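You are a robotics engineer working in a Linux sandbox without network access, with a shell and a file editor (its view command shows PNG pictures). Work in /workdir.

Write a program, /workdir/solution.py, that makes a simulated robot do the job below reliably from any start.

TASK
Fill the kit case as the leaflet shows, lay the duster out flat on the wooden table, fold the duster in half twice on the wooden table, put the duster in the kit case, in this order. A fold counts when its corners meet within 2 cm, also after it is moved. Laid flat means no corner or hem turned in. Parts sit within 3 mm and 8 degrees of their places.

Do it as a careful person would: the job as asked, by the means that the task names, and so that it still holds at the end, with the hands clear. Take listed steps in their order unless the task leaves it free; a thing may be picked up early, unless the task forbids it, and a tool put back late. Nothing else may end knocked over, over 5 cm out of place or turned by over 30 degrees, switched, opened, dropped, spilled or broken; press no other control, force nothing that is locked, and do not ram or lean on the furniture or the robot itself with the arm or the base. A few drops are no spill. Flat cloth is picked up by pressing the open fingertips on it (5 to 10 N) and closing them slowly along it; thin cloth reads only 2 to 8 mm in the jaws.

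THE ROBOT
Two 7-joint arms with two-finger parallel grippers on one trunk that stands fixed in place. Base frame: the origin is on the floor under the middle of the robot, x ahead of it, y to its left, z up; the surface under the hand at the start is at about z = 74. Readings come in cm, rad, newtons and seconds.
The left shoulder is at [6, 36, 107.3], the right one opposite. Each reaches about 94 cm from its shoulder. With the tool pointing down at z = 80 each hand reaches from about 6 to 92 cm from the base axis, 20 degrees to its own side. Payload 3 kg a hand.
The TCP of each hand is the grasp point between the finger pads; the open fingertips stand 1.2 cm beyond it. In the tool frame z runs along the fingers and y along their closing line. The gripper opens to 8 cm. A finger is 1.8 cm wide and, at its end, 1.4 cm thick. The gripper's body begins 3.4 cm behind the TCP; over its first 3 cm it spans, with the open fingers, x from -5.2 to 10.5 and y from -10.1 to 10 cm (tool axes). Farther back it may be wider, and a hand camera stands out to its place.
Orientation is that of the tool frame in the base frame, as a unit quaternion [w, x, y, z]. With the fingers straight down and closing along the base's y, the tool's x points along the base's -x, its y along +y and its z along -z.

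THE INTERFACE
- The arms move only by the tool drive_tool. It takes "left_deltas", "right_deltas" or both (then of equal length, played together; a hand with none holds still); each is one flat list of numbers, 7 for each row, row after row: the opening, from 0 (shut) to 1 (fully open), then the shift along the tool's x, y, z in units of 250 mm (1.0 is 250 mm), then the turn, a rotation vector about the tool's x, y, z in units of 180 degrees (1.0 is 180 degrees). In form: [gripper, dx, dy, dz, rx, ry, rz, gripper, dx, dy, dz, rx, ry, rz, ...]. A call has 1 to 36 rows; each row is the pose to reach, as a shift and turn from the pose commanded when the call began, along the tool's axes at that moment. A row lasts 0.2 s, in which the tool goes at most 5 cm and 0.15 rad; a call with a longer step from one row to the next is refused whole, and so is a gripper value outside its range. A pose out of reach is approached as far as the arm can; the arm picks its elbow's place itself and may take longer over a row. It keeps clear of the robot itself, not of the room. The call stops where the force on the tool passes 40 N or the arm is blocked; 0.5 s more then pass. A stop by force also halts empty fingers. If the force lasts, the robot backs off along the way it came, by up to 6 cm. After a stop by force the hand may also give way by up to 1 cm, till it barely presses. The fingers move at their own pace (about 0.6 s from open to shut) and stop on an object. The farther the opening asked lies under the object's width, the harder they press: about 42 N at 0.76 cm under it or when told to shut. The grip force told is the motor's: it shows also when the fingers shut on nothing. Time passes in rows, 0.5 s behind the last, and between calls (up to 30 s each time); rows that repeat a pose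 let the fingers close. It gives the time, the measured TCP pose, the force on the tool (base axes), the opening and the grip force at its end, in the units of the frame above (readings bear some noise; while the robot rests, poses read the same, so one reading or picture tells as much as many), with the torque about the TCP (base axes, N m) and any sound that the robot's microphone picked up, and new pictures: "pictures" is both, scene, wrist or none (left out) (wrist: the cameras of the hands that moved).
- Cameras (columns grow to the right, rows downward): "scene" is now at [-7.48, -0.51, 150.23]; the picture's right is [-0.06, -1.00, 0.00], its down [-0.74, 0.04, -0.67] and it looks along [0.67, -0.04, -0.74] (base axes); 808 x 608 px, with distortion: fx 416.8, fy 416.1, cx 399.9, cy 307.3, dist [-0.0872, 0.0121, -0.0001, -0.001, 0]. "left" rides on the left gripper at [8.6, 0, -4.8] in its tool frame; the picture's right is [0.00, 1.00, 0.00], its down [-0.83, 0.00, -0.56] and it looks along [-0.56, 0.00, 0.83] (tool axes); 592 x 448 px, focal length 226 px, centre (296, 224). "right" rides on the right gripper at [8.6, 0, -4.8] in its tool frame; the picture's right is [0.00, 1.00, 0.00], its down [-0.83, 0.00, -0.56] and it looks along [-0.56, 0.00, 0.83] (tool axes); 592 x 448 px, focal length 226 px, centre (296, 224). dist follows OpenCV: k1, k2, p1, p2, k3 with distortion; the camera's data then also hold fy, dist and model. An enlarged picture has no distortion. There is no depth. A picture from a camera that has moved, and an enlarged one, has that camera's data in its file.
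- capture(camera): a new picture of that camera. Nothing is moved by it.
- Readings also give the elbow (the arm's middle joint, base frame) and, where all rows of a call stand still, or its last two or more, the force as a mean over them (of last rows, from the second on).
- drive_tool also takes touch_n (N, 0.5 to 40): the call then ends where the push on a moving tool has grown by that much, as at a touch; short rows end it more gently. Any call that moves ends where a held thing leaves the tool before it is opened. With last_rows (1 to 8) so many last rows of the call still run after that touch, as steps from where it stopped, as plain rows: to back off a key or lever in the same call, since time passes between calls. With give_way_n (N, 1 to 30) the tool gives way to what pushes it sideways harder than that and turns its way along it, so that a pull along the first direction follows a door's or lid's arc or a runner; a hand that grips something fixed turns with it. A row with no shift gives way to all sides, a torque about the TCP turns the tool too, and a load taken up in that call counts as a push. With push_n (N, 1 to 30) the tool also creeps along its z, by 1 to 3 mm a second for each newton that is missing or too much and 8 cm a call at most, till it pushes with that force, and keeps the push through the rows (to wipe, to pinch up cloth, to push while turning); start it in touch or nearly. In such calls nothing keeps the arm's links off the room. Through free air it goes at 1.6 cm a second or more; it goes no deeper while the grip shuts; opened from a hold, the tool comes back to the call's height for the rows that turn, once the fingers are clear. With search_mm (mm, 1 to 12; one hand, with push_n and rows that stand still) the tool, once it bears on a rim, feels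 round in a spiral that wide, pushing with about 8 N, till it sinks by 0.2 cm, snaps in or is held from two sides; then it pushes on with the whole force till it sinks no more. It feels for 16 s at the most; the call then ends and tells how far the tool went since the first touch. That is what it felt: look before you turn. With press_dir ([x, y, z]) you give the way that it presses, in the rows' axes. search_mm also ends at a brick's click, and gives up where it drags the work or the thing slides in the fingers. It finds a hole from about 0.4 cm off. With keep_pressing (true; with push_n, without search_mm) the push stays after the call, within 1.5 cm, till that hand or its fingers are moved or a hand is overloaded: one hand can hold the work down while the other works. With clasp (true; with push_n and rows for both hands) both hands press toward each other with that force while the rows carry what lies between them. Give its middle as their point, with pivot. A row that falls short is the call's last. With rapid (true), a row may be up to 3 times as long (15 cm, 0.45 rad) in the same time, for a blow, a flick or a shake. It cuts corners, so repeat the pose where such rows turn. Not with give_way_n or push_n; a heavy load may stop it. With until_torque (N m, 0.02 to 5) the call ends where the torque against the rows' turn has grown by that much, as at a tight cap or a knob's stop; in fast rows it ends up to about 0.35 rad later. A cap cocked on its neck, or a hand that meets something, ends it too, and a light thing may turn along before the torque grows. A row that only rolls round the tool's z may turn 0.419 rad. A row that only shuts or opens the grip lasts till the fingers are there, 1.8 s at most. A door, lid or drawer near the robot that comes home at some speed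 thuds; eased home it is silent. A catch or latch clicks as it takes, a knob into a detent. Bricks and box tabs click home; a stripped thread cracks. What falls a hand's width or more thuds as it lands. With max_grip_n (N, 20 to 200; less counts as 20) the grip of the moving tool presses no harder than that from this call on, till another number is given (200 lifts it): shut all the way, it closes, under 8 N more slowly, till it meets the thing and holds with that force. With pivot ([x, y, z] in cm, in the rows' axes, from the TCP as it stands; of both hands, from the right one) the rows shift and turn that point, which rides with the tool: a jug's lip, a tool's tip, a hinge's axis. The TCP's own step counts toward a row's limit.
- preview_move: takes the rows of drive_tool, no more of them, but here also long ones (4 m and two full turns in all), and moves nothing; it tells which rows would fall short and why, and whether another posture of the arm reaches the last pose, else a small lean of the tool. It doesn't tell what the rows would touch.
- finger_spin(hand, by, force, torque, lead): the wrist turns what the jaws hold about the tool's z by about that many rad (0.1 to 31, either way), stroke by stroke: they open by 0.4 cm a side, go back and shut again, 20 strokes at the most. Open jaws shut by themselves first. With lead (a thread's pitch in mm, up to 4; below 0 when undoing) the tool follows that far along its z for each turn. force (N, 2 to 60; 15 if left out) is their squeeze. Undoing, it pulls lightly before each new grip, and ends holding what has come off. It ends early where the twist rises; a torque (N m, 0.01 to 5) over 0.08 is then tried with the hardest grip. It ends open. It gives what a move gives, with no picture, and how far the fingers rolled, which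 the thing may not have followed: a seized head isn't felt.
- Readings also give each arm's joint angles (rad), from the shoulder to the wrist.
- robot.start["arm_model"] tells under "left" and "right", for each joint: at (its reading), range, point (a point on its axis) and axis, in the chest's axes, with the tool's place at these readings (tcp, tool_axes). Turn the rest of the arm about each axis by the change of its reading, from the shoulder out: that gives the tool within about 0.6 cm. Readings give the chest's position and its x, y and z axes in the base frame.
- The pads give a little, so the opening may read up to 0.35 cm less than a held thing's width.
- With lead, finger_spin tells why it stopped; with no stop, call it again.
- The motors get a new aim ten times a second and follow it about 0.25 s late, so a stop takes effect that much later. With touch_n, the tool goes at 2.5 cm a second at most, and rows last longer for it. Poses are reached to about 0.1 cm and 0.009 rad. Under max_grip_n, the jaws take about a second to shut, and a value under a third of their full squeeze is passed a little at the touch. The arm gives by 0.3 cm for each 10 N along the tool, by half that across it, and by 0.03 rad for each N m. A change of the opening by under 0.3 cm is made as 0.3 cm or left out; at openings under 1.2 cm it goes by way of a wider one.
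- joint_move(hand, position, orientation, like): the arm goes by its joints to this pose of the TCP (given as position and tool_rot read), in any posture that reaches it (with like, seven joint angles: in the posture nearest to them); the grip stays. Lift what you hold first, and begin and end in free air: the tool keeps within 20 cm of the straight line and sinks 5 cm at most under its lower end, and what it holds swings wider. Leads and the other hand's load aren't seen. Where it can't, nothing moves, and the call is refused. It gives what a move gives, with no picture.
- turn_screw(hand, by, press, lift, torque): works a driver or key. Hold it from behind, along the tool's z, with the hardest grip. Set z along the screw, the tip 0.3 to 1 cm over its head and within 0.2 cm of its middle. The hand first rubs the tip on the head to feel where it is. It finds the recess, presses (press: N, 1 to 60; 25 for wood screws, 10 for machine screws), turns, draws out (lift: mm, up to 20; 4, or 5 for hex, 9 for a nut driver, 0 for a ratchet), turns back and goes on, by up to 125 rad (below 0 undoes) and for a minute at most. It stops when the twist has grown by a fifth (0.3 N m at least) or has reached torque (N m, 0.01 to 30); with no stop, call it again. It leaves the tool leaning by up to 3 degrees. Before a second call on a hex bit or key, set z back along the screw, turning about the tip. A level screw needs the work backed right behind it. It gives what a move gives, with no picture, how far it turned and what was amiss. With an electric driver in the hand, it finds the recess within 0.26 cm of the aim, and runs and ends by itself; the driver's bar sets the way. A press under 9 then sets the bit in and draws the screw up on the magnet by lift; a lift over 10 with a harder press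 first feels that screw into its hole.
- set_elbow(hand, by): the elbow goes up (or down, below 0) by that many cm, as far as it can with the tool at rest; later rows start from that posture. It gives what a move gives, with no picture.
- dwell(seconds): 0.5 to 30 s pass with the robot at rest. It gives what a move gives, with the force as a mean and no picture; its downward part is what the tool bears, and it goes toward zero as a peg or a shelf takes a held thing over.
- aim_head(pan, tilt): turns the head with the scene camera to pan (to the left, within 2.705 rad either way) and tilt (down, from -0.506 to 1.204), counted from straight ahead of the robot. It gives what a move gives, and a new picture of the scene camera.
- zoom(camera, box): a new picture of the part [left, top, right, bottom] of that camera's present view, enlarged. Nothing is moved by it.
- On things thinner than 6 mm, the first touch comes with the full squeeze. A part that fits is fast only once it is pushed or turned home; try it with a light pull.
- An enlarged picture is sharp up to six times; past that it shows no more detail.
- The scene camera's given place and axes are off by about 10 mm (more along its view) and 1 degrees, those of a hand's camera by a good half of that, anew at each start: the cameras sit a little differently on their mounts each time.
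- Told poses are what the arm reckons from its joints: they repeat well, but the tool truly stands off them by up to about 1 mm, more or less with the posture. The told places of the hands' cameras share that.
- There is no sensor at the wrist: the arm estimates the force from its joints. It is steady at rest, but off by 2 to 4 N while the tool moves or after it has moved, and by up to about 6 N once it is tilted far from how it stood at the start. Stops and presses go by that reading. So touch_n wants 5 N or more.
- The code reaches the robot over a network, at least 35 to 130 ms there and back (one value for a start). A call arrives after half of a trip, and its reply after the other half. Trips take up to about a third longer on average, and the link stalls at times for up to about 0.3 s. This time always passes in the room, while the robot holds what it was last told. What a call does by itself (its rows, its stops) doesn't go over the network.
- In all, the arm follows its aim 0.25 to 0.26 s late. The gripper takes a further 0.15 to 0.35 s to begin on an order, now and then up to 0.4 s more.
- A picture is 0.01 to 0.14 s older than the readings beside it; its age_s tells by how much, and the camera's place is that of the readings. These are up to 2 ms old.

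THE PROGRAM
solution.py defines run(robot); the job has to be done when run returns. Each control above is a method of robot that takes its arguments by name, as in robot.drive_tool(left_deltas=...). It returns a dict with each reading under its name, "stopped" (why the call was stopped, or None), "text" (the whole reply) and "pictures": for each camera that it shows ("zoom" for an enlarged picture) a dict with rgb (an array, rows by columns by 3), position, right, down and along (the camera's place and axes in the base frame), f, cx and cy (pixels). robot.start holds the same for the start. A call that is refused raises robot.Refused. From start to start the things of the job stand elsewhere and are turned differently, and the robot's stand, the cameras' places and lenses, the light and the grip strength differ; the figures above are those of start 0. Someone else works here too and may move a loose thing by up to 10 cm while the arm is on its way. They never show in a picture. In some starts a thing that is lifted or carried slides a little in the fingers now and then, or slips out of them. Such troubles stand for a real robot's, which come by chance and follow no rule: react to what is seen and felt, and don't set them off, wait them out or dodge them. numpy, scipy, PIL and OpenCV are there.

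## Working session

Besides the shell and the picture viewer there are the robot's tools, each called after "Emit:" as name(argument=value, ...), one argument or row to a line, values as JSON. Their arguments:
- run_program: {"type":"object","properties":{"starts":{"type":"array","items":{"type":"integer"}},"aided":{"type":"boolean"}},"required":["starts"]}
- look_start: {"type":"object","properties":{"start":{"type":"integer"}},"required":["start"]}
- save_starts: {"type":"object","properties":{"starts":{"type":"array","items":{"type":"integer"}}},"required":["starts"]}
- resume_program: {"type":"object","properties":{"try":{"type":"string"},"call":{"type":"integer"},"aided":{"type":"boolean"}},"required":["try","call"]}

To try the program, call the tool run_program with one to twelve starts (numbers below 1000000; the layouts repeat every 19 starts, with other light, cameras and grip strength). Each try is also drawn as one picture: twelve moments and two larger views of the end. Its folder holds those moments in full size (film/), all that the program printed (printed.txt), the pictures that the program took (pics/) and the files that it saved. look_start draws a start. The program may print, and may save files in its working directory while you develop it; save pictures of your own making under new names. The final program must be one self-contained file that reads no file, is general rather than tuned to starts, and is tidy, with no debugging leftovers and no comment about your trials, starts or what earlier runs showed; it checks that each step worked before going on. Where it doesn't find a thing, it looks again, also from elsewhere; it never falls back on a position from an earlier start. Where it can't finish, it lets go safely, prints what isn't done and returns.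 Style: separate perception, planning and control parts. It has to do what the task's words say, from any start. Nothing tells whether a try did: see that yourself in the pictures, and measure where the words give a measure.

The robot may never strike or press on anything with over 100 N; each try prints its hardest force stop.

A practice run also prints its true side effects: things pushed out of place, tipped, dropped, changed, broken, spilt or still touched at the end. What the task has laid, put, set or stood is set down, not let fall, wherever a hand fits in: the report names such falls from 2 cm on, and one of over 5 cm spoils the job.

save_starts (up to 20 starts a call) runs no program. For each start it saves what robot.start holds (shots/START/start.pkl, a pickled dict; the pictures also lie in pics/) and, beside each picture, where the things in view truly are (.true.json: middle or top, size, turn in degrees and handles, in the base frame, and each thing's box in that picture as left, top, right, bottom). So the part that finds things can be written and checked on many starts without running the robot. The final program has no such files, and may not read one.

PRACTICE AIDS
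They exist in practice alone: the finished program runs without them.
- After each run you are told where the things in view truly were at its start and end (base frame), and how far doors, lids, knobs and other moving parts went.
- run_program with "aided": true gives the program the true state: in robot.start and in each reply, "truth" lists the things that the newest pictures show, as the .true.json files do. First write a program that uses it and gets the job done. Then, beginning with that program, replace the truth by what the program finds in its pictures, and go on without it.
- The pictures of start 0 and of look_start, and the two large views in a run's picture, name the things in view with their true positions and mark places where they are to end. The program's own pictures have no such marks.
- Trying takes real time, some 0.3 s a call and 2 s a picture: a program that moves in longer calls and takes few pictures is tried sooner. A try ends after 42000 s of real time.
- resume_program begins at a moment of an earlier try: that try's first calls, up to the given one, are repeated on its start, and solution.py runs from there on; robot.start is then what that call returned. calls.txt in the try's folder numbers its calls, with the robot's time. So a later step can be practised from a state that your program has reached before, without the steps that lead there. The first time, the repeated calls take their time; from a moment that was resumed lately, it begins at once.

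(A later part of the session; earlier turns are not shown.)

```bash
cd /workdir; cat src/k_arms.py src/m_place.py src/g_room.py
```

```text
# =====================================================================================
# Control
# =====================================================================================

class Unfinished(Exception):
    """A step of the job can't be done."""


class Arms:
    """Moves the hands through poses in the base frame and keeps the latest readings."""
    ROWS, ROW_TURN, FULL_OPENING = 36, 7.2, 8.0

    def __init__(self, robot):
        self.robot = robot
        self.readings = dict(robot.start)
        self.opening = {hand: self.width(hand) for hand in HANDS}
        self.stopped = None

    def pose(self, hand):
        return unwound(hand, Pose.read(self.readings, hand))

    def width(self, hand):
        return self.readings[hand + "_gripper_width"]

    def force(self, hand):
        return np.array(self.readings[hand + "_ft_force"])

    def send(self, rows, **options):
        """Drives through rows of (pose, opening) for each hand; True unless it is stopped."""
        for hand, steps in rows.items():
            now = self.pose(hand)
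            options[hand + "_deltas"] = [
                float(value) for pose, opening in steps
                for value in (np.clip(opening / self.FULL_OPENING, 0, 1),
                              *(pose.position - now.position) @ now.axes / 25,
                              *turn_between(now.axes, pose.axes) / np.pi)]
            self.opening[hand] = steps[-1][1]
        self.readings.update(self.robot.drive_tool(pictures="none", **options))
        self.stopped = self.readings["stopped"]
        return not self.stopped

    def move(self, paths, step=4.5, opening=None, **options):
        """Takes hands through equally many waypoints, `step` cm a row; True if they arrive."""
        for hand in paths:
            self.lift_elbow(hand)
        paths = {hand: [self.pose(hand)] + [unwound(hand, pose) for pose in np.atleast_1d(path)]
                 for hand, path in paths.items()}
        rows = {hand: [] for hand in paths}
        for legs in zip(*(zip(path, path[1:]) for path in paths.values())):
            count = int(max(max(dist(a.position, b.position) / step,
                                np.abs(a.angles - b.angles).sum() / self.ROW_TURN * 0.3
                                + dist(a.angles, b.angles) / self.ROW_TURN * 0.7)
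                            for a, b in legs)) + 1
            for hand, (a, b) in zip(paths, legs):
                grip = self.opening[hand] if opening is None else opening
                rows[hand] += [(a.toward(b, (k + 1) / count), grip) for k in range(count)]
        for first in range(0, max(map(len, rows.values())), self.ROWS):
            batch = {hand: steps[first:first + self.ROWS] for hand, steps in rows.items()}
            if not (self.send(batch, **options)
                    and all(self.is_at(hand, steps[-1][0]) for hand, steps in batch.items())):
                return False
        return True

    def lift_elbow(self, hand):
        """Brings an elbow back up that has wandered aside, so that it stays clear of the room."""
        pose = self.pose(hand)
        aside = perp(unit((pose.place([0, 0, -20.7]) - SHOULDER[hand])[:2]))
        if pose.position[2] > 81 and abs((self.readings[hand + "_elbow"] - SHOULDER[hand])[:2] @ aside) > 9:
            try:
                self.readings.update(self.robot.set_elbow(hand=hand, by=20))
            except self.robot.Refused:
                pass

    def is_at(self, hand, pose):
        now = self.pose(hand)
        return (dist(now.position, pose.position) < 1.2
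                and np.linalg.norm(turn_between(now.axes, pose.axes)) < 0.06)

    def hold_still(self, hands, rows, **options):
        return self.send({hand: [(self.pose(hand), self.opening[hand])] * rows for hand in hands},
                         **options)

    def jaws(self, hands, opening, rows=1, **options):
        """Opens or shuts the fingers, evenly over so many rows."""
        return self.send({hand: [(self.pose(hand), value) for value in
                                 np.linspace(self.opening[hand], opening, rows + 1)[1:]]
                          for hand in hands}, **options)

    def rise(self, hands, z, **options):
        """Lifts those hands straight up that are lower than z."""
        low = {hand: self.pose(hand).raised_to(z) for hand in hands
               if self.pose(hand).position[2] < z - 0.5}
        return self.move(low, **options) if low else True


class Eyes:
    """Takes pictures with the hands' cameras, corrected for their mounts and colour casts."""

    def __init__(self, robot):
        self.robot = robot
        self.mount = {hand: np.zeros(6) for hand in HANDS}
        self.gains = {}

    def corrected(self, hand, data):
        picture = Picture.read(data).remounted(self.mount[hand])
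        return picture.tinted(self.gains.setdefault(hand, wood_gains(picture)))

    def look(self, hand):
        return self.corrected(hand, self.robot.capture(camera=hand)["pictures"][hand])

    def enlarge(self, hand, picture, points):
        """An enlarged picture of the points, which the hand's present `picture` shows."""
        box = picture.box_round(points)
        return self.corrected(hand, self.robot.zoom(camera=hand, box=box)["pictures"]["zoom"])


class Workplace:
    """The robot at its table: surveys it, and knows where the hands may go."""
    LOOKOUTS = ((40, -34), (52, -18), (50, -48))
    RACK_VIEWS = {"right": ((-4, 2, 94, 0, 10), (-6, -2, 100, 70, 10), (-6, 3, 100, -80, 10)),
                  "left": ((-12, 20, 104, -30, 0), (-8, 24, 108, -90, 0), (-6, 24, 104, -140, 0))}

    def __init__(self, robot):
        self.arms, self.eyes = Arms(robot), Eyes(robot)
        self.case = self.table = None

    def park(self, hand):
        """A pose in which a hand is out of the other's way and view."""
        if hand == "left":
            return Pose((34, 42, 112))
        return Pose((28, self.case.middle[1] - 13, 114))

    def find_case(self):
        for x, y in self.LOOKOUTS:
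            self.arms.move({"left": self.park("left"), "right": Pose((x, y, 114))})
            case, match = match_rack(self.eyes.look("right"), (x - 5, y - 41), (x + 60, y + 34),
                                     0.25, range(-30, 31, 5))
            if match > 0.7:
                return case
        raise Unfinished("the kit case can't be found")

    def overview(self):
        """Pictures of the whole table from both hands."""
        x, y = self.case.middle
        self.arms.move({"left": Pose((x - 3, y + 45, 116), 0, 5),
                        "right": pulled_into_reach("right", Pose((x, y + 3, 112), 0, 10))})
        return {hand: self.eyes.look(hand) for hand in HANDS}

    def rack_views(self, hand):
        """Traced pictures of the empty rack from several sides."""
        views, other = [], HANDS[1 - HANDS.index(hand)]
        self.arms.move({other: self.park(other)})
        for x, y, z, yaw, pitch in self.RACK_VIEWS[hand]:
            pose = Pose(self.case.place([ROW_X + x, y], z), yaw, pitch)
            self.arms.move({hand: pulled_into_reach(hand, pose)})
            views.append(self.rack_view(hand, self.eyes.look(hand)))
        return views

    def rack_view(self, hand, picture):
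        corners = self.case.rack_corners()
        picture = self.eyes.enlarge(hand, picture, np.vstack([corners + [2, 2, 0], corners - [2, 2, 0]]))
        return picture, trace_rack(picture, self.case)

    def survey(self):
        """Finds the case and the table, and how the cameras sit on the hands."""
        for _ in range(3):
            self.eyes.mount = {hand: np.zeros(6) for hand in HANDS}
            self.case = self.find_case()
            overview = self.overview()
            views = {"right": [self.rack_view("right", overview["right"])] + self.rack_views("right"),
                     "left": self.rack_views("left")}
            views = {hand: [view for view in views[hand] if view[1]] for hand in HANDS}
            if len(views["right"]) < 3 or len(views["left"]) < 2:
                continue
            right, self.case, misfit = calibrate(views["right"], self.case)
            left, _, other_misfit = calibrate(views["left"], self.case, fixed=True)
            self.eyes.mount = {"left": left, "right": right}
            self.table = Table([overview[hand].remounted(self.eyes.mount[hand]) for hand in HANDS])
            if self.table.found and max(misfit, other_misfit) < 0.04:
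                return
        raise Unfinished("the table and the case can't be measured")

    def obstacles(self):
        """What stands on and beside the table once the rack is filled."""
        return (fixtures(self.table) + case_solids(self.case)
                + [Solid.box(self.case.place([ROW_X, 0], TABLE_Z), [3.0, 10.0, 9.3], self.case.yaw)])


# =====================================================================================
# Planning
# =====================================================================================

SHOULDER = {hand: np.array([6.0, 36.0 * SIDE[hand], 107.3]) for hand in HANDS}
WRIST_MIDDLE = {"left": -50.0, "right": 45.0}    # the middle of each wrist's range of yaw


def box_points(low, high, spacing=1.2):
    """Points all over the faces of a box."""
    ticks = [np.linspace(a, b, int(np.ceil((b - a) / spacing)) + 1) for a, b in zip(low, high)]
    points = np.stack(np.meshgrid(*ticks), -1).reshape(-1, 3)
    return points[np.any((points == low) | (points == high), axis=1)]


HAND_BODY = np.vstack([
    box_points((-2.3, -10.2, -5.0), (2.3, 10.2, -3.4)),
    box_points((-3.2, -10.2, -10.2), (3.2, 10.2, -5.0)),
    box_points((-5.2, -2.0, -8.6), (-2.0, 2.0, -4.4)),
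    box_points((3.0, -1.7, -7.6), (11.0, 1.7, -3.4)),
    [[5 * np.cos(a), 5 * np.sin(a), z] for a in np.arange(0, 6.2, 0.4) for z in range(-26, -10, 3)]])


def finger_points(opening):
    finger = np.vstack([box_points((-0.95, 0.0, -1.0), (0.95, 1.4, FINGERTIP), 0.5),
                        box_points((-1.05, 0.6, -3.4), (1.05, 2.5, -1.0), 0.6)]) + [0, opening / 2, 0]
    return np.vstack([finger, finger * [1, -1, 1]])


def wrist_turn(hand, pose):
    """The pose's yaw, counted from the middle of the wrist's range."""
    return wrap(pose.yaw - bearing(pose.position - SHOULDER[hand]) - WRIST_MIDDLE[hand])


def unwound(hand, pose):
    """The same pose, its yaw told as the wrist reaches it."""
    middle = bearing(pose.position - SHOULDER[hand]) + WRIST_MIDDLE[hand]
    return Pose(pose.position, middle + wrist_turn(hand, pose), *pose.angles[1:])


def arm_stretch(hand, pose):
    """The distance from the shoulder to the wrist; the arm is straight at 72."""
    x, y, z = (pose.place([0, 0, -20.7]) - SHOULDER[hand]) @ pose.axes
    return float(np.hypot(np.hypot(x, y) - 8.8, z))


def reaches(hand, pose):
    return 22 < arm_stretch(hand, pose) < 70.5 and abs(wrist_turn(hand, pose)) < 152


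class Solid:
    """A convex obstacle, given by points on its faces and their outward normals."""

    def __init__(self, faces):
        self.normals = np.array([unit(normal) for _, normal in faces])
        self.offsets = np.array([point @ unit(normal) for point, normal in faces])

    @staticmethod
    def box(middle, half, yaw=0.0):
        axes = about(UP, yaw).T
        return Solid([(middle + sign * axes[k] * half[k], sign * axes[k])
                      for k in range(3) for sign in (-1, 1)])

    def distance(self, points):
        return float((points @ self.normals.T - self.offsets).max(1).min())


class Post:
    """An upright cylinder as an obstacle."""

    def __init__(self, place, radius, top):
        self.place, self.radius, self.top = np.array(place[:2], float), radius, top

    def distance(self, points):
        out = np.linalg.norm(points[:, :2] - self.place, axis=1) - self.radius
        return float(np.maximum(out, points[:, 2] - self.top).min())


def fixtures(table):
    """The leaflet, and the wall that runs along the table's right edge."""
    right, left = (at(end, TABLE_Z) for end in table.leaflet)
    along = unit(left - right)
    back = np.cross(along, UP)
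    face = -back * np.cos(np.radians(LEAFLET_LEAN)) + UP * np.sin(np.radians(LEAFLET_LEAN))
    leaflet = Solid([(right, face), (right, -along), (left, along),
                     (right + back * LEAFLET_DEPTH, back), (right + UP * LEAFLET_HEIGHT, UP)])
    return [leaflet, Solid([(np.array([0, table.right, 0]), [0, 1, 0])])]


def case_solids(case):
    rack = case.place((RACK_LOW + RACK_HIGH) / 2, TABLE_Z)
    return [Solid.box(case.place([0, 0], TABLE_Z), [*CASE_HALF, RIM_Z - TABLE_Z], case.yaw),
            Solid.box(rack, [*(RACK_HIGH - RACK_LOW) / 2 + 0.4, RACK_Z - TABLE_Z], case.yaw)]


def clearance(obstacles, pose, opening):
    points = pose.place(np.vstack([HAND_BODY, finger_points(opening)]))
    return min(obstacle.distance(points) for obstacle in obstacles)


def arm_line(hand, pose):
    """Points along the forearm and the wrist, with the elbow up."""
    shoulder, top = SHOULDER[hand], pose.place([0, 0, -20.7])
    inward = (shoulder - top) @ pose.axes
    wrist = top + pose.axes[:, :2] @ unit(inward[:2]) * 8.8
    way, length = unit(wrist - shoulder), min(dist(wrist, shoulder), 71.9)
    along = (32.7 ** 2 - 39.3 ** 2 + length ** 2) / (2 * length)
    elbow = shoulder + way * along + unit(UP - way * way[2]) * np.sqrt(max(32.7 ** 2 - along ** 2, 0))
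    return np.vstack([np.linspace(elbow, wrist, 12), np.linspace(wrist, top, 3),
                      pose.place([[0, 0, z] for z in (-25, -15)])])


def arms_gap(left, right):
    """The room left between the two arms, with their tools at these poses."""
    lines = arm_line("left", left), arm_line("right", right)
    hands = spatial.cKDTree(left.place(HAND_BODY)).query(right.place(HAND_BODY[::3]))[0].min()
    return float(min(hands, spatial.distance.cdist(*lines).min() - 12))
```

```bash
cd /workdir; cat src/p_duster.py; cat dev/f3.py dev/work.py dev/spy.py dev/build.sh
```

```text
class DusterWork:
    """Lays the duster flat, folds it and puts it in the case."""
    HOLDING = 0.08                   # the least opening that shows cloth between the pads
    PUSH = 7.0

    def __init__(self, place):
        self.place, self.arms, self.eyes, self.table = place, place.arms, place.eyes, place.table
        self.obstacles = place.obstacles()
        self.lane = max(place.case.middle[1] + CASE_HALF[1] + 27, 0.0)
        self.seen_at = (place.case.middle[1] + self.table.left) / 2 + 10

    # ---- looking

    def look(self):
        """The duster's outline, seen by the left hand from right above it."""
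        arms, table = self.arms, self.table
        elsewhere = [self.lane - 15, self.lane + 30]
        arms.rise(HANDS, 88)
        for _ in range(5):
            view = pulled_into_reach("left", Pose((table.front + 15, self.seen_at, 116), 0, 20))
            aside = Pose((table.front + 4, min(max(view.position[1] - 42, table.right + 20), -25), 110))
            arms.move({"left": view, "right": aside}, opening=Arms.FULL_OPENING)
            picture = self.eyes.look("left")
            sheet = Sheet(self.plan(picture))
            if not sheet.found:
                if not elsewhere:
                    break
                self.seen_at = elsewhere.pop()
            elif abs(sheet.middle[1] - self.seen_at) > 12:
                self.seen_at = sheet.middle[1]
            else:
                return sheet
        raise Unfinished("the duster can't be found")

    def plan(self, picture, z=TABLE_Z + 0.2):
        table = self.table
        return Plan(picture, (table.front - 5, table.right), (table.back, table.left), z, 0.125)

    # ---- handling

    def holds(self, hand):
        return self.arms.opening[hand] == 0 and self.arms.width(hand) > self.HOLDING

    def pinch(self, pinches, push=PUSH):
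        """Presses the open fingertips on the cloth and closes them; True if all hands hold it."""
        arms, hands = self.arms, list(pinches)
        opening = max(pinch.opening for pinch in pinches.values())
        hover = {hand: [pinch.pose.raised_to(np.clip(arms.pose(hand).position[2], 80, 97)),
                        pinch.pose.raised_to(79)] for hand, pinch in pinches.items()}
        if not (arms.move(hover, opening=opening)
                and arms.move({hand: pinch.pose.shifted(UP * 0.6) for hand, pinch in pinches.items()},
                              step=1.5)):
            return False
        shares = [0.0] * 3 + list(np.linspace(0, 1, self.ROWS + 1)[1:]) + [1.0]
        if not arms.send({hand: [(pinch.pose.toward(pinch.shut, share).raised_to(arms.pose(hand).position[2])
                                  .shifted(pinch.pose.axes[:, 0] * 0.03 * k), opening * (1 - share))
                                 for k, share in enumerate(shares)]
                          for hand, pinch in pinches.items()}, push_n=push, **self.GRIP):
            arms.jaws(hands, 0.0)
        arms.move({hand: arms.pose(hand).shifted(UP) for hand in hands})
        return all(self.holds(hand) for hand in hands)

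    ROWS, GRIP = 5, {}

    def pinch_tips(self, sheet, tips, pinches):
        """Pinches each hand's tip, trying other ways for a hand that comes up empty."""
        arms = self.arms
        if self.pinch(pinches) or any(arms.opening[hand] > 0 for hand in tips):
            return all(self.holds(hand) for hand in tips)
        for change, opening in ((0, 5.5), (50, 5.5)):
            again = {}
            for hand, tip in tips.items():
                yaw = pinches[hand].pose.yaw
                choices = pinch_choices(hand, sheet, self.table, self.obstacles, tip,
                                        yaw + 90 + change, opening)
                choices = [(cost + abs(wrap(pinch.pose.yaw - yaw)) / 40, pinch) for cost, pinch in choices
                           if self.has_room(hand, pinch.shut)]
                if choices and not self.holds(hand):
                    again[hand] = min(choices, key=lambda choice: choice[0])[1]
            if again:
                arms.rise(again, 81, opening=opening)
                self.pinch(again, 8.0)
                pinches.update(again)
        return all(self.holds(hand) for hand in tips)

    def has_room(self, hand, pose):
        return arms_gap(*(pose if other == hand else self.arms.pose(other) for other in HANDS)) > 2

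    def release(self, hands, opening=3.5):
        self.arms.jaws(hands, opening)
        self.arms.rise(hands, 82, step=2.5)

    def smooth_out(self, pinches, shift):
        """Opens the fingers while they press on the cloth, which draws the pinches flat again."""
        arms, rows = self.arms, {}
        for hand, pinch in pinches.items():
            pose = arms.pose(hand)
            way = shift - pose.axes[:, 1] * pinch.still * (pinch.opening / 2 + 0.8 + self.INWARD)
            rows[hand] = [(pose.shifted(way * share), (pinch.opening + 0.3) * share)
                          for share in (0, 0, 0.2, 0.4, 0.6, 0.8, 1.0)]
        arms.send(rows, push_n=4.0)
        arms.rise(pinches, 82, step=2.5)

    CORNER, INWARD = (5.0, 0.4), 0.3

    # ---- laying flat

    def drag_out(self, sheet):
        """Hangs the duster from one corner and draws it along the table; returns that corner."""
        arms, table = self.arms, self.table
        for hand, tip in itertools.product(HANDS, likely_corners(sheet)[:3]):
            choices = pinch_choices(hand, sheet, table, self.obstacles, tip, bearing(tip.inward))
            if choices:
                break
        else:
            raise Unfinished("the duster lies out of reach")
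        if hand == "right":
            arms.move({"left": self.place.park("left")})
        if not self.pinch_tips(sheet, {hand: tip}, {hand: choices[0][1]}):
            return None
        x, yaw = table.front + 16, WRIST_MIDDLE[hand]
        if hand == "right":
            steps = [Pose((x, self.lane - 5, 100), yaw), Pose((x, self.lane + 10, PINCH_Z + 2), yaw)]
        else:
            y = min(self.lane - 16, table.left - 52)
            steps = [Pose((x, y + dy, z), yaw) for dy, z in ((0, 123), (3, 118), (24, 94), (45, PINCH_Z + 1))]
        steps = [leaned_into_reach(hand, step) for step in steps]
        arms.move({hand: [arms.pose(hand).raised_to(90), steps[0]]}, step=3.5)
        arms.move({hand: steps[1:]}, step=2.5)
        head = arms.pose(hand).position[:2] if hand == "left" and self.holds(hand) else None
        self.release([hand])
        self.seen_at = steps[-1].position[1] - 18
        return head

    def spread(self, sheet, a, b, hem):
        """Holds the duster up taut by two tips and draws it down on the table.

        Returns False if the hands can't take these tips.
        """
        arms, table, tips = self.arms, self.table, (a, b)
        choices = {hand: [pinch_choices(hand, sheet, table, self.obstacles, tip,
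                                        bearing(other.place - tip.place if hem else tip.inward),
                                        *(self.CORNER if hem else ()))
                          for tip, other in (tips, tips[::-1])] for hand in HANDS}
        pinches = pair_pinches(choices, np.array([table.front + 18, self.lane]))
        if pinches is None:
            return False
        taken = {hand: min(tips, key=lambda tip: dist(tip.place, pinches[hand].pose.position[:2]))
                 for hand in HANDS}
        if sheet.area > 950:
            if not self.pinch(pinches):
                self.smooth_out(pinches, np.zeros(3))
                return True
        elif not self.pinch_tips(sheet, taken, pinches):
            self.release(HANDS)
            return True
        pair = Pair({hand: arms.pose(hand) for hand in HANDS})
        away = hem and (sheet.middle - pair.middle) @ heading(pair.turn) < 0
        inset = np.clip(abs((pair.middle - a.place) @ perp(unit(b.place - a.place))), 0.6, 4.0)
        touch_z = PINCH_Z + DUSTER_SIDE - inset
        clear = table.clear_to(self.lane - 19, self.lane + 19)
        first, last = table.front - 4, min(table.front + DUSTER_SIDE + 3, clear - 1.5) - inset
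        away = away and all(reaches(hand, pose) and clearance(self.obstacles, pose, 5) > 0.5 for hand, pose
                            in pair.poses((last + 0.6, self.lane), PINCH_Z, pair.span + 6).items())
        if not away:
            first, last = min(clear - 0.5, table.front + 41), table.front + (1.7 if hem else 3) + inset
        hang, way = np.array([table.front + (8 if away else 24), self.lane]), np.sign(last - first)
        arms.move(as_paths(pair.swing(hang, touch_z + 2.5, pair.span)), step=3.5)
        arms.move(pair.poses(hang, touch_z + 2.5, min(pair.span + 12, 44)), step=0.5, touch_n=6)
        span = dist(arms.pose("left").position, arms.pose("right").position) - 0.5
        steps = [pair.poses((x, self.lane), z, span) for x, z in (
            (first, touch_z + 2.5), (first, touch_z + 2), (first + way * 0.5, touch_z),
            *np.linspace((first + way * 3.5, touch_z - 2), (last - way * 0.5, PINCH_Z + 2), 4))]
        steps.append(pair.poses((last - way * 0.3, self.lane), PINCH_Z + 0.3, span - 2 * self.INWARD))
        arms.move(as_paths(steps), step=2.0)
        if hem:
            self.smooth_out(pinches, np.array([way * 0.6, 0, 0]))
        else:
            self.release(HANDS)
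        self.seen_at, self.trailing = self.lane, -way
        return True

    trailing = 0

    def hem_pairs(self, sheet, most):
        """Tips that may end a hem; those that trailed when the duster was last laid lie best."""
        rated = [(cost - self.trailing * ((a.place + b.place) / 2 - sheet.middle)[0] / 8, a, b)
                 for cost, a, b in hems(sheet) if cost < most]
        return [(a, b, True) for _, a, b in sorted(rated, key=lambda item: item[0])]

    def lay_flat(self):
        head, best, idle = None, 0.0, 0
        for _ in range(16):
            sheet = self.look()
            if self.is_flat(sheet):
                return sheet
            best, idle = (sheet.area, 0) if sheet.area > min(best + 50, 950) else (best, idle + 1)
            pairs = self.hem_pairs(sheet, 9)
            if head is not None and sheet.tips:
                tip = sheet.tip_near(head)
                pairs = self.hem_pairs(sheet, -4) + [(tip, kite_flank(sheet, tip), False)]
            elif idle > 2:
                pairs, best = [], 0.0
            elif idle > 1:
                pairs = pairs[1:] + pairs[:1]
            head = None
            if not any(self.spread(sheet, *pair) for pair in pairs):
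                head, self.trailing = self.drag_out(sheet), 0
        raise Unfinished("the duster won't lie flat")

    def is_flat(self, sheet):
        return shortfall(sheet) < 2.0
class Work(Logged):
    good = 0
    def is_flat(s, sheet):
        s.good += sheet.area > 1000
        return (s.good >= 3 and shortfall(sheet) < 0.8) or (s.good >= 5 and shortfall(sheet) < 1.4) or (COUNT[0] >= 11 and sheet.area > 1000)
    def spread(s, sheet, a, b, hem):
        s.CORNER = [(5.6, -0.3), (5.1, 0.3), (4.6, 0.8)][rng.integers(3)]; s.ROWS = [4, 10][rng.integers(2)]
        log('LAY', round(sheet.area), hem, s.CORNER, s.ROWS, a.crisp, b.crisp)
        return super().spread(sheet, a, b, hem)
    def wipe(s, hands, way):
        a = s.arms; a.jaws(hands, 3.0)
        a.move({h: a.pose(h).shifted(way * 4.5 + UP * .2) for h in hands}, step=1); a.rise(hands, 82)
    def undo(s, pinch):
        a = s.arms; pose = a.pose('right').raised_to(PINCH_Z + .3)
        a.send({'right': [(pose.shifted(pose.axes[:, 0] * .03 * k - pose.axes[:, 1] * pinch.still * pinch.opening / 2 * sh), min(pinch.opening + .3, 8) * sh) for k, sh in enumerate((0, 0, .2, .4, .6, .8, 1))]}, push_n=5)
        a.rise(['right'], 80)

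def run(robot):
    robot = Spy(robot); place = Workplace(robot); place.survey(); arms = place.arms
    global rng
    rng = variant_rng(robot)
    w = Work(place); front, lane = place.table.front, w.lane
    sheet = w.lay_flat()
    Q = sheet.quadrilateral(); mids = {'right': (Q[0] + Q[3]) / 2, 'left': (Q[1] + Q[2]) / 2}; u = unit(mids['left'] - mids['right'])
    sides = {'right': Q[0] - Q[3], 'left': Q[1] - Q[2]}
    w.tag = 'fold1'; todo = HANDS; w.ROWS = 5
    for opening in (5.5, 6.5, 7.5):
        w.pinch({h: Pinch(Pose(at(mids[h] - SIDE[h] * u * 1.3, PINCH_Z), bearing(sides[h]) - SIDE[h] * 90), 0, opening) for h in todo})
        todo = [h for h in HANDS if not w.holds(h)]
        if not todo: break
    else: return w.release(HANDS)
    pair = Pair({h: arms.pose(h) for h in HANDS}); tz = PINCH_Z + 14
    steps = [pair.poses(pair.middle, tz - 3, turn=pair.turn), pair.poses(pair.middle, tz + 1.5, turn=pair.turn)] + [pair.poses((front + x, lane), z) for x, z in ((27, tz + 1.5), (26.5, tz), (23.5, tz - 2), (9, PINCH_Z + .3))]
    arms.move(as_paths(steps), step=1.8)
    w.wipe(HANDS, np.array([-1., 0, 0]))
    sheet = w.look(); log('FOLD1', mismatch())
    Q = sheet.quadrilateral(); u = unit(Q[1] + Q[2] - Q[0] - Q[3]); crease = (Q[2] + Q[3]) / 2; v = unit(Q[0] + Q[1] - Q[2] - Q[3])
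    arms.move({'left': place.park('left')})
    w.tag = 'fold2'
    for k in range(8):
        d, opening, push, w.ROWS = rng.choice([2, 4, 6, 8.3]), rng.choice([5, 6.5, 8]), rng.choice([5, 9, 15]), int(rng.choice([4, 10]))
        p = Pinch(Pose(at(crease + v * d, PINCH_Z), bearing(u) - 90), 0, opening); w.pinch({'right': p}, float(push)); width = arms.width('right')
        log('TWO', k, d, opening, push, w.ROWS, width)
        if k >= 2 and width > .42: break
        w.undo(p); robot.capture(camera='right'); log('UNDONE', mismatch())
    else: return
    w.ROWS = 5
    tz = PINCH_Z + 16.6 - opening / 2; x = front + 8 + d
    arms.move({'right': [p.pose.raised_to(tz + 7), Pose((x, lane - 14, tz + 7))]}, step=2); robot.capture(camera='scene')
    arms.move({'right': Pose((x, lane + 14, PINCH_Z + .5))}, step=1.5)
    wipe = rng.integers(2)
    def let_go(): w.wipe(['right'], np.array([0, 1., 0])) if wipe else w.release(['right'], 3)
    let_go(); w.seen_at = lane + 8
    sheet = w.look(); log('FOLD2', d, opening, 'wipe', wipe, mismatch())
    for k in range(3):
        Q = sheet.quadrilateral(); e = (Q[1] + Q[2]) / 2; out = at(unit(-perp(Q[2] - Q[1])), 0); out *= np.sign(out[1])
        D, push, roll = rng.choice([2.5, 3.5]), rng.choice([5, 9]), rng.choice([0, 6])
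        arms.move({'left': place.park('left')}); w.tag = 'carry'
        pose = Pose(at(e - out[:2] * (D - .7) / 2, PINCH_Z + .4), bearing(out) - 90).turned(np.cross(UP, out), roll)
        w.pinch({'right': Pinch(pose, -1, D + .7)}, float(push)); width = arms.width('right')
        if not w.holds('right'): log('SCOOP', D, push, roll, 'missed'); w.release(['right']); sheet = w.look(); continue
        tz = PINCH_Z + 16.6 - D; up = Pose(at(e - out[:2] * 9, tz + 3), pose.yaw)
        if k < 2: T = np.array([front + 16, lane + 8, TABLE_Z])
        else: T = place.case.place(TRAY_MIDDLE, TRAY_Z); tz += .4
        arms.move({'right': [up, up.raised_to(tz + 6), Pose((T[0], T[1] - 9, tz + 6))]}, step=2.5); robot.capture(camera='scene'); held = arms.width('right')
        arms.move({'right': [Pose((T[0], T[1] + y, z)) for y, z in ((-9, tz + 2), (-7.5, tz), (-4.5, tz - 2), (6.5, T[2] + 2.2))]}, step=1.2)
        if k < 2:
            let_go(); sheet = w.look()
        else:
            w.release(['right'], 2.5)
            arms.move({'right': Pose((T[0] + 1, T[1], 104), 0, 25)}, opening=8); pic = w.eyes.look('right')
            plan = w.plan(pic, 74.8); show_sheet(w, Sheet(plan, .3), plan, 'tray'); keep('tray', dict(picture=raw(pic), truth=TRUTH.get('duster')))
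        log('SCOOP', k, D, push, roll, width, held, mismatch())
class Logged(DusterWork):
    tag = 'x'
    def plan(s, picture, *a):
        s.last_picture = picture; s.last_plan = super().plan(picture, *a); return s.last_plan
    def look(s):
        sheet = super().look(); show_sheet(s, sheet, s.last_plan, s.tag)
        keep(f'look{COUNT[0]:02d}', dict(picture=raw(s.last_picture), truth=TRUTH.get('duster'), table=vars(s.table), tag=s.tag))
        log('  hems', [(round(float(c), 1), a.place.round(1).tolist(), b.place.round(1).tolist()) for c, a, b in hems(sheet)[:3]])
        return sheet
    def pinch(s, pinches, *a, **k):
        mark(s, *[p.pose for p in pinches.values()]); ok = super().pinch(pinches, *a, **k)
        log('PINCH', s.tag, a, {h: s.arms.width(h) for h in pinches}); return ok
    def drag_out(s, sheet):
        s.tag = 'drag'; return super().drag_out(sheet)
    def spread(s, sheet, a, b, hem):
        s.tag = 'hem' if hem else 'aq'; return super().spread(sheet, a, b, hem)

def mismatch():
    c = np.array(TRUTH['duster']['own_corners'])[:, :2]
    return np.array([[dist(a, b) for b in c] for a in c])[np.triu_indices(4, 1)].round(1)
def variant_rng(robot):
    return np.random.default_rng(int(robot.start['pictures']['scene']['rgb'][::37, ::41].astype(int).sum()))


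# ---------------------------------------------------------------- development harness
import pickle, os, traceback
LOG = open('log.txt', 'a')
def log(*a):
    print(*a, file=LOG); LOG.flush()
np.set_printoptions(precision=2, suppress=True, linewidth=220)
TRUTH = {}
class Spy:
    def __init__(s, robot):
        s.robot = robot; s.start = robot.start; s.Refused = robot.Refused; s.n = 0; s.time = 0; s.note(robot.start)
    def note(s, rep):
        for t in rep.get('truth') or []:
            TRUTH[t['name'] + ('_top' if 'top' in t else '')] = t
    def __getattr__(s, name):
        def call(**k):
            rep = getattr(s.robot, name)(**k); s.n += 1; s.note(rep); s.time = rep.get('time', s.time)
            if name == 'drive_tool':
                H = [h for h in HANDS if h + '_deltas' in k]
                opt = {a: b for a, b in k.items() if not a.endswith('_deltas') and a != 'pictures'}
                extra = [l for l in rep['text'].split('\n') if 'short' in l or 'heard' in l or 'sound' in l or 'search' in l or 'first touch' in l]
                log(f"   #{s.n} t={rep['time']} r{len(k[H[0] + '_deltas']) // 7}", opt or '', ' | '.join(
                    f"{h[0]} {np.array(rep[h + '_position'])} a={Pose.read(rep, h).angles.round().astype(int)} F={np.array(rep[h + '_ft_force']).round().astype(int)} w={rep[h + '_gripper_width']} e={aside(rep, h)}" for h in H),
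                    ('STOP ' + rep['stopped'][8:110]) if rep['stopped'] else '', *[e[:200] for e in extra])
            elif name in ('set_elbow', 'joint_move'): log(f"   #{s.n} t={rep['time']} {name}", k['hand'], aside(rep, k['hand']), rep['stopped'] or '')
            return rep
        return call
def aside(rep, h):
    n = perp(unit((Pose.read(rep, h).place([0, 0, -20.7]) - SHOULDER[h])[:2])); return round(float((rep[h + '_elbow'] - SHOULDER[h])[:2] @ n))

COUNT = [0]
def show_sheet(work, sheet, plan, tag):
    t = TRUTH.get('duster'); COUNT[0] += 1
    im = np.clip(plan.rgb[..., ::-1], 0, 255).astype(np.uint8)[::-1, ::-1].copy()
    def px(p): return (int(im.shape[1] - 1 - (p[1] - plan.low[1]) / plan.cell), int(im.shape[0] - 1 - (p[0] - plan.low[0]) / plan.cell))
    if sheet.found:
        for tip in sheet.tips: cv2.circle(im, px(tip.place), 4, (0, 255, 0) if tip.crisp else (0, 255, 255), -1)
    if t:
        for k, p in enumerate(t['own_corners']):
            cv2.circle(im, px(p), 4, (0, 0, 255), 1); cv2.putText(im, str(k), px(p), 0, .5, (0, 0, 255), 1)
    c = px((work.table.front + 21, sheet.middle[1] if sheet.found else work.lane)); R = int(26 / plan.cell)
    work.shown = (im, px, c, R, f'top_{COUNT[0]:02d}_{tag}.jpg'); mark(work)
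    log('LOOK', COUNT[0], tag, 't', work.arms.readings['time'], 'call', work.arms.robot.n, 'area', round(sheet.area), 'short', sheet.found and round(shortfall(sheet), 1), t and (t['own_corners'], t['lies_open'], t['top_z']))
def mark(work, *poses):
    im, px, c, R, name = work.shown
    for p in poses: cv2.line(im, px(p.place([0, -2, 0])), px(p.place([0, 2, 0])), (0, 255, 0), 2)
    cv2.imwrite(name, cv2.getRectSubPix(im, (2 * R, 2 * R), (float(c[0]), float(c[1]))))
def keep(name, thing):
    pickle.dump(thing, open(name + '.pkl', 'wb'))
def raw(p): return dict(rgb=np.clip(p.rgb, 0, 255).astype(np.uint8), position=p.position, axes=p.axes, f=p.f, centre=p.centre)
#!/bin/bash
# build.sh tail.py... : the program's parts plus the harness and an experiment
cd /workdir; cat src/*.py dev/spy.py "$@" > solution.py; python3 -m py_compile solution.py && wc -l solution.py
```

```bash
cd /workdir; cat src/e_sheet.py src/h_plan_duster.py src/d_table.py; cat dev/resume.py dev/g1.py dev/t_replay.py
```

```text
DUSTER_SIDE = 33.3
OUTLINE_STEP = 0.25


class Tip:
    """A convex corner of the duster's outline; `crisp` if two hems lie flat and meet in it."""

    def __init__(self, index, place, angle, inward, runs=(0.0, 0.0), crisp=False):
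        self.index, self.place, self.angle, self.inward = index, place, angle, inward
        self.runs, self.crisp = runs, crisp


class Sheet:
    """The duster's outline as it is seen from above."""

    def __init__(self, plan, threshold=0.2):
        self.low, self.cell = plan.low, plan.cell
        blue = cv2.GaussianBlur(blueness(plan.rgb), (0, 0), 1) * plan.seen
        mask = ndimage.binary_opening(blue > threshold, iterations=2)
        mask = ndimage.binary_fill_holes(largest_patch(mask, blue > 0.33))
        self.area = mask.sum() * self.cell ** 2
        self.found = self.area > 60
        if not self.found:
            return
        self.cut = not ndimage.binary_erosion(plan.seen, iterations=3)[mask].all()
        self.middle = plan.places[mask].mean(0)
        self.inside = self.cell * np.where(mask, ndimage.distance_transform_edt(mask) - 0.5,
                                           0.5 - ndimage.distance_transform_edt(~mask))
        self.outline = self.trace(mask)
        self.tips = self.find_tips()

    def trace(self, mask):
        """Evenly spaced points round the mask, counter-clockwise."""
        contours = cv2.findContours(np.uint8(mask), cv2.RETR_EXTERNAL, cv2.CHAIN_APPROX_NONE)[0]
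        ring = self.low + self.cell * max(contours, key=len)[:, 0, ::-1]
        if cv2.contourArea(np.float32(ring), True) < 0:
            ring = ring[::-1]
        ring = ndimage.uniform_filter1d(ring, 3, axis=0, mode="wrap")
        way = np.r_[0, np.cumsum(np.linalg.norm(np.diff(ring, axis=0), axis=1))]
        steps = np.arange(0, way[-1], OUTLINE_STEP)
        return np.stack([np.interp(steps, way, ring[:, k]) for k in (0, 1)], 1)

    def depth(self, points):
        """How far points lie inside the outline."""
        cells = (np.asarray(points, float)[..., :2] - self.low) / self.cell
        return ndimage.map_coordinates(self.inside, np.moveaxis(np.atleast_2d(cells), -1, 0),
                                       order=1, cval=-9.0)

    def stretch(self, first, count):
        return self.outline[(first + np.sign(count) * np.arange(abs(count) + 1)) % len(self.outline)]

    @staticmethod
    def bulge(line):
        """How far a stretch of the outline strays from its chord."""
        return float(np.abs((line - line[0]) @ perp(unit(line[-1] - line[0]))).max())

    def straight_run(self, index, way):
        count = 8
        while count < 150 and self.bulge(self.stretch(index, way * (count + 4))) < 0.8:
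            count += 4
        return count * OUTLINE_STEP

    def find_tips(self, span=12):
        ahead, behind = (np.roll(self.outline, k, 0) - self.outline for k in (-span, span))
        angles = np.degrees(np.arctan2(behind[:, 1], behind[:, 0])
                            - np.arctan2(ahead[:, 1], ahead[:, 0])) % 360
        sharpest = ndimage.minimum_filter1d(angles, 2 * span + 1, mode="wrap")
        return [Tip(i, self.outline[i], angles[i], heading(bearing(ahead[i]) + angles[i] / 2),
                    (self.straight_run(i, -1), self.straight_run(i, 1)), self.is_crisp(i))
                for i in np.flatnonzero((angles == sharpest) & (angles < 140))]

    def is_crisp(self, index):
        sides = [self.stretch(index + 4 * way, 28 * way) for way in (-1, 1)]
        ways = [unit(side[-6:].mean(0) - side[:6].mean(0)) for side in sides]
        across = [side @ perp(way) for side, way in zip(sides, ways)]
        if max(np.abs(values - values.mean()).max() for values in across) > 0.19 or abs(
                ways[0] @ ways[1]) > 0.3:
            return False
        apex = np.linalg.solve([perp(way) for way in ways], [values.mean() for values in across])
        return dist(apex, self.outline[index]) < 0.55

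    def tip_near(self, point):
        return min(self.tips, key=lambda tip: dist(tip.place, point[:2]))

    def tip_at(self, index):
        """Any point of the outline, treated as a tip."""
        index %= len(self.outline)
        along = unit(self.stretch(index, 8)[-1] - self.stretch(index, -8)[-1])
        return Tip(index, self.outline[index], 180.0, perp(along))

    def quadrilateral(self):
        """The corners of the four straight lines that most of the outline follows.

        They run counter-clockwise from the far right one.
        """
        box = cv2.boxPoints(cv2.minAreaRect(np.float32(self.outline)))
        angles = wrap(bearing(box[1] - box[0]), 90) + np.array([0.0, 90, 180, 270])
        offsets = (self.outline @ heading(angles)).max(0)
        for _ in range(3):
            side = (self.outline @ heading(angles) - offsets).argmax(1)
            fit = optimize.least_squares(
                lambda q: np.r_[(self.outline * heading(q[4:][side]).T).sum(1) - q[side],
                                (q[4:] - angles) / 20],
                [*offsets, *angles], loss="soft_l1", f_scale=0.2).x
            offsets, angles = fit[:4], fit[4:]
        return np.array([np.linalg.solve(heading(angles[[k - 1, k]]).T, offsets[[k - 1, k]])
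                         for k in range(4)])


PINCH_Z = TABLE_Z + FINGERTIP + 0.2
PINCH_OPENING = 5.0


def pulled_into_reach(hand, pose):
    """The pose, shifted toward the shoulder as far as the arm needs."""
    back = at(unit((SHOULDER[hand] - pose.position)[:2]), 0)
    while arm_stretch(hand, pose) > 69 and dist(pose.position[:2], SHOULDER[hand][:2]) > 40:
        pose = pose.shifted(back)
    return pose


def leaned_into_reach(hand, pose, most=36):
    """The pose, leaning toward the shoulder as far as the arm needs."""
    axis = np.cross(UP, SHOULDER[hand] - pose.position)
    leans = [pose.turned(axis, lean) for lean in range(0, most + 1, 2)]
    return next((lean for lean in leans if arm_stretch(hand, lean) < 69), leans[-1])


def pinch_site(sheet, table, tip, closing, opening, overlap):
    """The place nearest a tip for open fingers, the outer of which covers `overlap` of cloth."""
    ticks = np.arange(-7, 7.1, 0.15)
    sites = tip.place + np.stack(np.meshgrid(ticks, ticks), -1).reshape(-1, 2)
    inward = heading(closing) * (1 if heading(closing) @ tip.inward > 0 else -1)
    for along, depth in ((opening / 2 + 0.7, 1.0), (0.0, 1.0), (-opening / 2, overlap)):
        sites = sites[sheet.depth(sites + inward * along) > depth]
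    sites = sites[table.holds(sites + inward * opening / 2, 0.8) & table.holds(sites - inward * opening / 2, 0.8)]
    return sites[np.linalg.norm(sites - tip.place, axis=1).argmin()] if len(sites) else None


class Pinch:
    """Where open fingertips press on the cloth, and which of them stays put as they close.

    `still` is 1 or -1 for the finger on that side of the tool's y, and 0 if both move.
    """

    def __init__(self, pose, still=0, opening=PINCH_OPENING):
        self.pose, self.still, self.opening = pose, still, opening
        self.shut = pose.shifted(pose.axes[:, 1] * still * opening / 2)


def pinch_choices(hand, sheet, table, obstacles, tip, wanted, opening=PINCH_OPENING, overlap=1.0):
    """(cost, pinch) of the ways to pinch up a tip, closing near the bearing `wanted` if possible."""
    choices = []
    for change in range(-75, 91, 15):
        site = pinch_site(sheet, table, tip, wanted + change, opening, overlap)
        if site is None:
            continue
        for yaw in (wanted + change - 90, wanted + change + 90):
            for pitch in (0, -10, 12):
                pose = Pose(at(site, PINCH_Z), yaw, pitch)
                pinch = Pinch(pose, np.sign(pose.axes[:2, 1] @ tip.inward), opening)
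                if reaches(hand, pose) and min(clearance(obstacles, pose, opening),
                                               clearance(obstacles, pinch.shut, 0)) > 0.6:
                    choices.append((dist(site, tip.place) + abs(change) / 12 + abs(pitch) / 12
                                    + (wrist_turn(hand, pose) / 120) ** 2, pinch))
                    break
    return sorted(choices, key=lambda choice: choice[0])


class Pair:
    """Two hands that hold the duster between them, and move as one."""

    def __init__(self, poses):
        across = (poses["left"].position - poses["right"].position)[:2]
        self.middle = (poses["left"].position + poses["right"].position)[:2] / 2
        self.span = float(np.linalg.norm(across))
        self.turn = wrap(bearing(across) - 90)
        self.angles = {hand: poses[hand].angles - [self.turn, 0, 0] for hand in HANDS}

    def poses(self, middle, z, span=None, turn=0.0):
        half = heading(90 + turn) * (self.span if span is None else span) / 2
        return {hand: leaned_into_reach(hand, Pose(at(middle + SIDE[hand] * half, z),
                                                   *self.angles[hand] + [turn, 0, 0]))
                for hand in HANDS}

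    def swing(self, middle, z, span):
        """Steps that lift the duster and turn it square to the robot."""
        return [self.poses(self.middle + (middle - self.middle) * share, 90 + (z - 90) * share ** 0.7,
                           span, self.turn * (1 - share)) for share in np.linspace(0, 1, 6)]


def as_paths(steps):
    return {hand: [step[hand] for step in steps] for hand in steps[0]}


def pair_pinches(choices, lane):
    """The cheapest two pinches, one for each hand, with which the duster can be spread."""
    rated = []
    for first, second in ((0, 1), (1, 0)):
        for (a, left), (b, right) in itertools.product(choices["left"][first][:14],
                                                       choices["right"][second][:14]):
            poses = {"left": left.shut, "right": right.shut}
            pair = Pair(poses)
            wound = max(abs(wrist_turn(hand, poses[hand]) - pair.turn
                            + bearing(poses[hand].position - SHOULDER[hand])
                            - bearing(at(lane + [0, SIDE[hand] * pair.span / 2], 0) - SHOULDER[hand]))
                        for hand in HANDS)
            if abs(pair.turn) < 115 and wound < 150:
                rated.append((a + b + (pair.turn / 70) ** 2 + (wound / 120) ** 2, left, right))
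    for _, left, right in sorted(rated, key=lambda item: item[0]):
        if all(arms_gap(left.shut.raised_to(z), right.shut.raised_to(z)) > 1.3 for z in (PINCH_Z, 95)):
            return {"left": left, "right": right}
    return None


def hems(sheet):
    """(cost, tip, tip) of the stretches of the outline that may be hems, likeliest first."""
    ends = [sheet.tip_at(tip.index + way * int(run / OUTLINE_STEP - 3))
            for tip in sheet.tips if tip.crisp for way, run in zip((-1, 1), tip.runs)]
    ends = [end for end in ends if dist(end.place, sheet.tip_near(end.place).place) > 4]
    found = []
    for a, b in itertools.permutations(sheet.tips + ends, 2):
        length, count = dist(a.place, b.place), (b.index - a.index) % len(sheet.outline)
        crisp = a.crisp + b.crisp
        if (DUSTER_SIDE - (14 if crisp else 7) < length < DUSTER_SIDE + 2.5
                and count * OUTLINE_STEP < 1.4 * length):
            blunt = sum(np.clip(tip.angle - 95, 0, 45) + max(75 - tip.angle, 0) / 2 for tip in (a, b))
            found.append((abs(length - DUSTER_SIDE) * (0.5 if crisp else 1) + blunt / 12 - 6 * crisp
                          + sheet.bulge(sheet.stretch(a.index, count)), a, b))
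    return sorted(found, key=lambda item: item[0])


def likely_corners(sheet):
    """The tips: first those that stand out like the duster's own corners and lie near the robot."""
    return sorted(sheet.tips, key=lambda tip: max(tip.angle, 90) - 40 * tip.crisp - 4 * np.clip(min(tip.runs), 10, 20)
                  - 2 * dist(tip.place, sheet.middle) + tip.place[0])


def kite_flank(sheet, head):
    """The point on the side of the trailing end, after the duster was dragged by `head`."""
    spokes = sheet.outline - head.place
    reach = np.linalg.norm(spokes, axis=1)
    aside = np.abs(spokes @ perp(unit(spokes[reach.argmax()])))
    return sheet.tip_at(int(np.where(reach > min(DUSTER_SIDE, reach.max() - 3), aside, -1).argmax()))


def shortfall(sheet):
    """How far the outline falls short of the duster's full spread, at its worst."""
    corners = sheet.quadrilateral()
    rim = np.linspace(corners, np.roll(corners, 1, 0), 20).reshape(-1, 2)
    sides = np.linalg.norm(corners - np.roll(corners, 1, 0), axis=1)
    return float(max(-sheet.depth(rim).min(), (DUSTER_SIDE - sides.min()) * 0.6))


LEAFLET_WIDTH, LEAFLET_HEIGHT, LEAFLET_DEPTH, LEAFLET_LEAN = 42.0, 26.5, 19.5, 27.0
WOOD = np.float32([160, 125, 85])    # the table's colour, to which pictures are balanced


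def hues(rgb):
    """Colour without brightness."""
    return np.log((rgb[..., [0, 2]] + 4) / (rgb[..., [1]] + 4))


def wood_gains(picture):
    """The gains that give the table in this picture its standard colour."""
    rgb = cv2.blur(picture.rgb, (5, 5))[::3, ::3].reshape(-1, 3)
    hue = hues(rgb)
    brown = (hue[:, 0] > 0.1) & (hue[:, 0] < 0.5) & (hue[:, 1] < -0.18) & (hue[:, 1] > -0.8)
    return WOOD / np.median(rgb[brown], axis=0) if brown.sum() > 200 else np.ones(3)


def is_wood(rgb):
    return np.all(np.abs(hues(rgb) - hues(WOOD)) < [0.11, 0.2], axis=-1) & (brightness(rgb) > 55)


class Table:
    """The edges of the table top, and the foot of the leaflet that stands on it."""

    def __init__(self, pictures):
        plans = [Plan(picture, (10, -100), (130, 80), TABLE_Z, 0.3) for picture in pictures]
        wood = np.any([is_wood(plan.rgb) & plan.seen for plan in plans], axis=0)
        wood = ndimage.binary_opening(wood, iterations=3)
        wood &= largest_patch(ndimage.binary_dilation(wood, iterations=10))
        places = plans[0].places
        rows, columns = (np.flatnonzero(wood.sum(axis) > 40) for axis in (1, 0))
        self.found = len(rows) > 100 and len(columns) > 300
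        if not self.found:
            return
        self.front = places[int(np.percentile(wood[:, columns].argmax(0), 60)), 0, 0]
        self.back = places[rows[-1], 0, 0]
        self.right, self.left = places[0, columns[[0, -1]], 1]
        paper = sum(plan.seen * (brightness(plan.rgb) > 135) * (np.abs(hues(plan.rgb)[..., 1]) < 0.17)
                    for plan in plans) / np.maximum(sum(plan.seen * 1.0 for plan in plans), 1)
        self.leaflet, match = self.match_leaflet(plans[0], paper * self.holds(places, 1.0))
        self.found = match > 0.3

    def holds(self, points, margin=0.0):
        low, high = np.array([self.front, self.right]), np.array([self.back, self.left])
        return np.all((points[..., :2] > low + margin) & (points[..., :2] < high - margin), axis=-1)

    @staticmethod
    def match_leaflet(plan, paper):
        """The right and left end of the straight edge at which the paper begins, and the match."""
        best = (0.0, None)
        x, y = np.meshgrid(*[np.arange(-24, 24.1, plan.cell)] * 2, indexing="ij")
        for slant in np.arange(-30, 31, 1.5):
            back = heading(slant)
            behind, along = x * back[0] + y * back[1], np.abs(y * back[0] - x * back[1])
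            strip = (behind > 0) & (behind < 2) & (along < LEAFLET_WIDTH / 2)
            before = (behind < 0) & (behind > -2) & (along < LEAFLET_WIDTH / 2)
            kernel = np.float32(strip / strip.sum() - before / before.sum())
            scores = cv2.filter2D(np.float32(paper), -1, kernel, borderType=cv2.BORDER_CONSTANT)
            if scores.max() > best[0]:
                middle = plan.places[np.unravel_index(scores.argmax(), scores.shape)] - 0.5 * back
                best = (scores.max(), middle + np.outer([-0.5, 0.5], perp(back)) * LEAFLET_WIDTH)
        return best[1], best[0]

    def clear_to(self, right, left):
        """How far back the table is bare of the leaflet between these two values of y."""
        foot = np.linspace(*self.leaflet, 43)
        return min([self.back, *foot[(foot[:, 1] > right) & (foot[:, 1] < left), 0]])
def resumed(robot, source, look='look04'):
    """Workplace and work rebuilt from an earlier run's files."""
    robot = Spy(robot); place = Workplace(robot); D = pickle.load(open(f'/workdir/runs/{source}/{look}.pkl', 'rb')) if os.path.exists(f'/workdir/runs/{source}/{look}.pkl') else None
    log('files visible', D is not None)
    return robot, place, D
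def run(robot):
    robot = Spy(robot); arms = Arms(robot); n = 0
    def snap(h, tag):
        rgb = robot.zoom(camera=h, box=[186, 200, 406, 366])['pictures']['zoom']['rgb']
        cv2.imwrite(f'top_{n:02d}_{tag}.jpg', rgb[..., ::-1])
    arms.move({'left': Pose((50, 35, 100)), 'right': Pose((50, -30, 100))})
    trials = [  # hem inset, outer face from side hem, opening, push, rows
        (1.0, 1.2, 2.6, 6, 3), (1.0, 1.2, 3.3, 6, 3), (1.0, 1.2, 4.0, 6, 3), (1.0, -.3, 3.0, 6, 3), (1.0, -.3, 4.0, 6, 3), (1.0, 1.2, 2.6, 9, 8)]
    for hem_in, face, opening, push, rows in trials:
        for h in HANDS:
            robot.capture(camera='scene'); C = np.array(TRUTH['duster']['own_corners'])[:, :2]
            c, o, near = (C[1], C[2], C[0]) if h == 'left' else (C[2], C[1], C[3])
            u, v = unit(o - c), unit(near - c); n += 1
            P = Pose(at(c + u * (face + opening / 2) + v * hem_in, PINCH_Z), bearing(-v))
            arms.move({h: P.raised_to(79)}, opening=opening); arms.move({h: P.raised_to(76)}, step=1.5)
            arms.hold_still([h], 4, push_n=push)
            arms.jaws([h], opening / 2, max(rows // 2, 1), push_n=push); snap(h, 'half')
            arms.jaws([h], 0, rows - rows // 2, push_n=push); snap(h, 'shut'); w = arms.width(h)
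            arms.jaws([h], opening + 1, 2, push_n=4); arms.rise([h], 80); snap(h, 'open')
            C2 = np.array(TRUTH['duster']['own_corners'])
            log('TRIAL', n, h, (hem_in, face, opening, push, rows), 'w', w, 'corner moved', C2[1 if h == 'left' else 2] - at(c, 74))
            arms.move({h: Pose((55, SIDE[h] * 30, 90))})
import pickle, glob, time, sys
exec(''.join(open(f).read() for f in sorted(glob.glob('src/*.py'))))
np.set_printoptions(precision=1, suppress=True, linewidth=200)
def load(f):
    D = pickle.load(open(f, 'rb')); T = Table.__new__(Table); vars(T).update(D['table']); p = D['picture']
    pic = Picture(np.float32(p['rgb']), p['position'], p['axes'], p['f'], p['centre'])
    return D, T, pic, Sheet(Plan(pic, (T.front - 5, T.right), (T.back, T.left), 74.2, .125))
if __name__ == '__main__':
  for f in sorted(glob.glob('runs/008_start[035]/look0[3-6].pkl')):
    D, T, pic, s = load(f); H = hems(s); t0 = time.time(); out = None
    if H:
        _, a, b = H[0]
        ch = {h: [pinch_choices(h, s, T, fixtures(T), t, bearing(b.place - a.place)) for t in (a, b)] for h in HANDS}
        pp = pair_pinches(ch, np.array([T.front + 18, 5]))
        out = pp and [(p.shut.position[:2], p.pose.angles[:2]) for p in pp.values()] + [round(arms_gap(pp['left'].shut, pp['right'].shut), 1)]
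    print(f[9:], round(s.area), round(shortfall(s), 1), out, round(time.time() - t0, 1))
```

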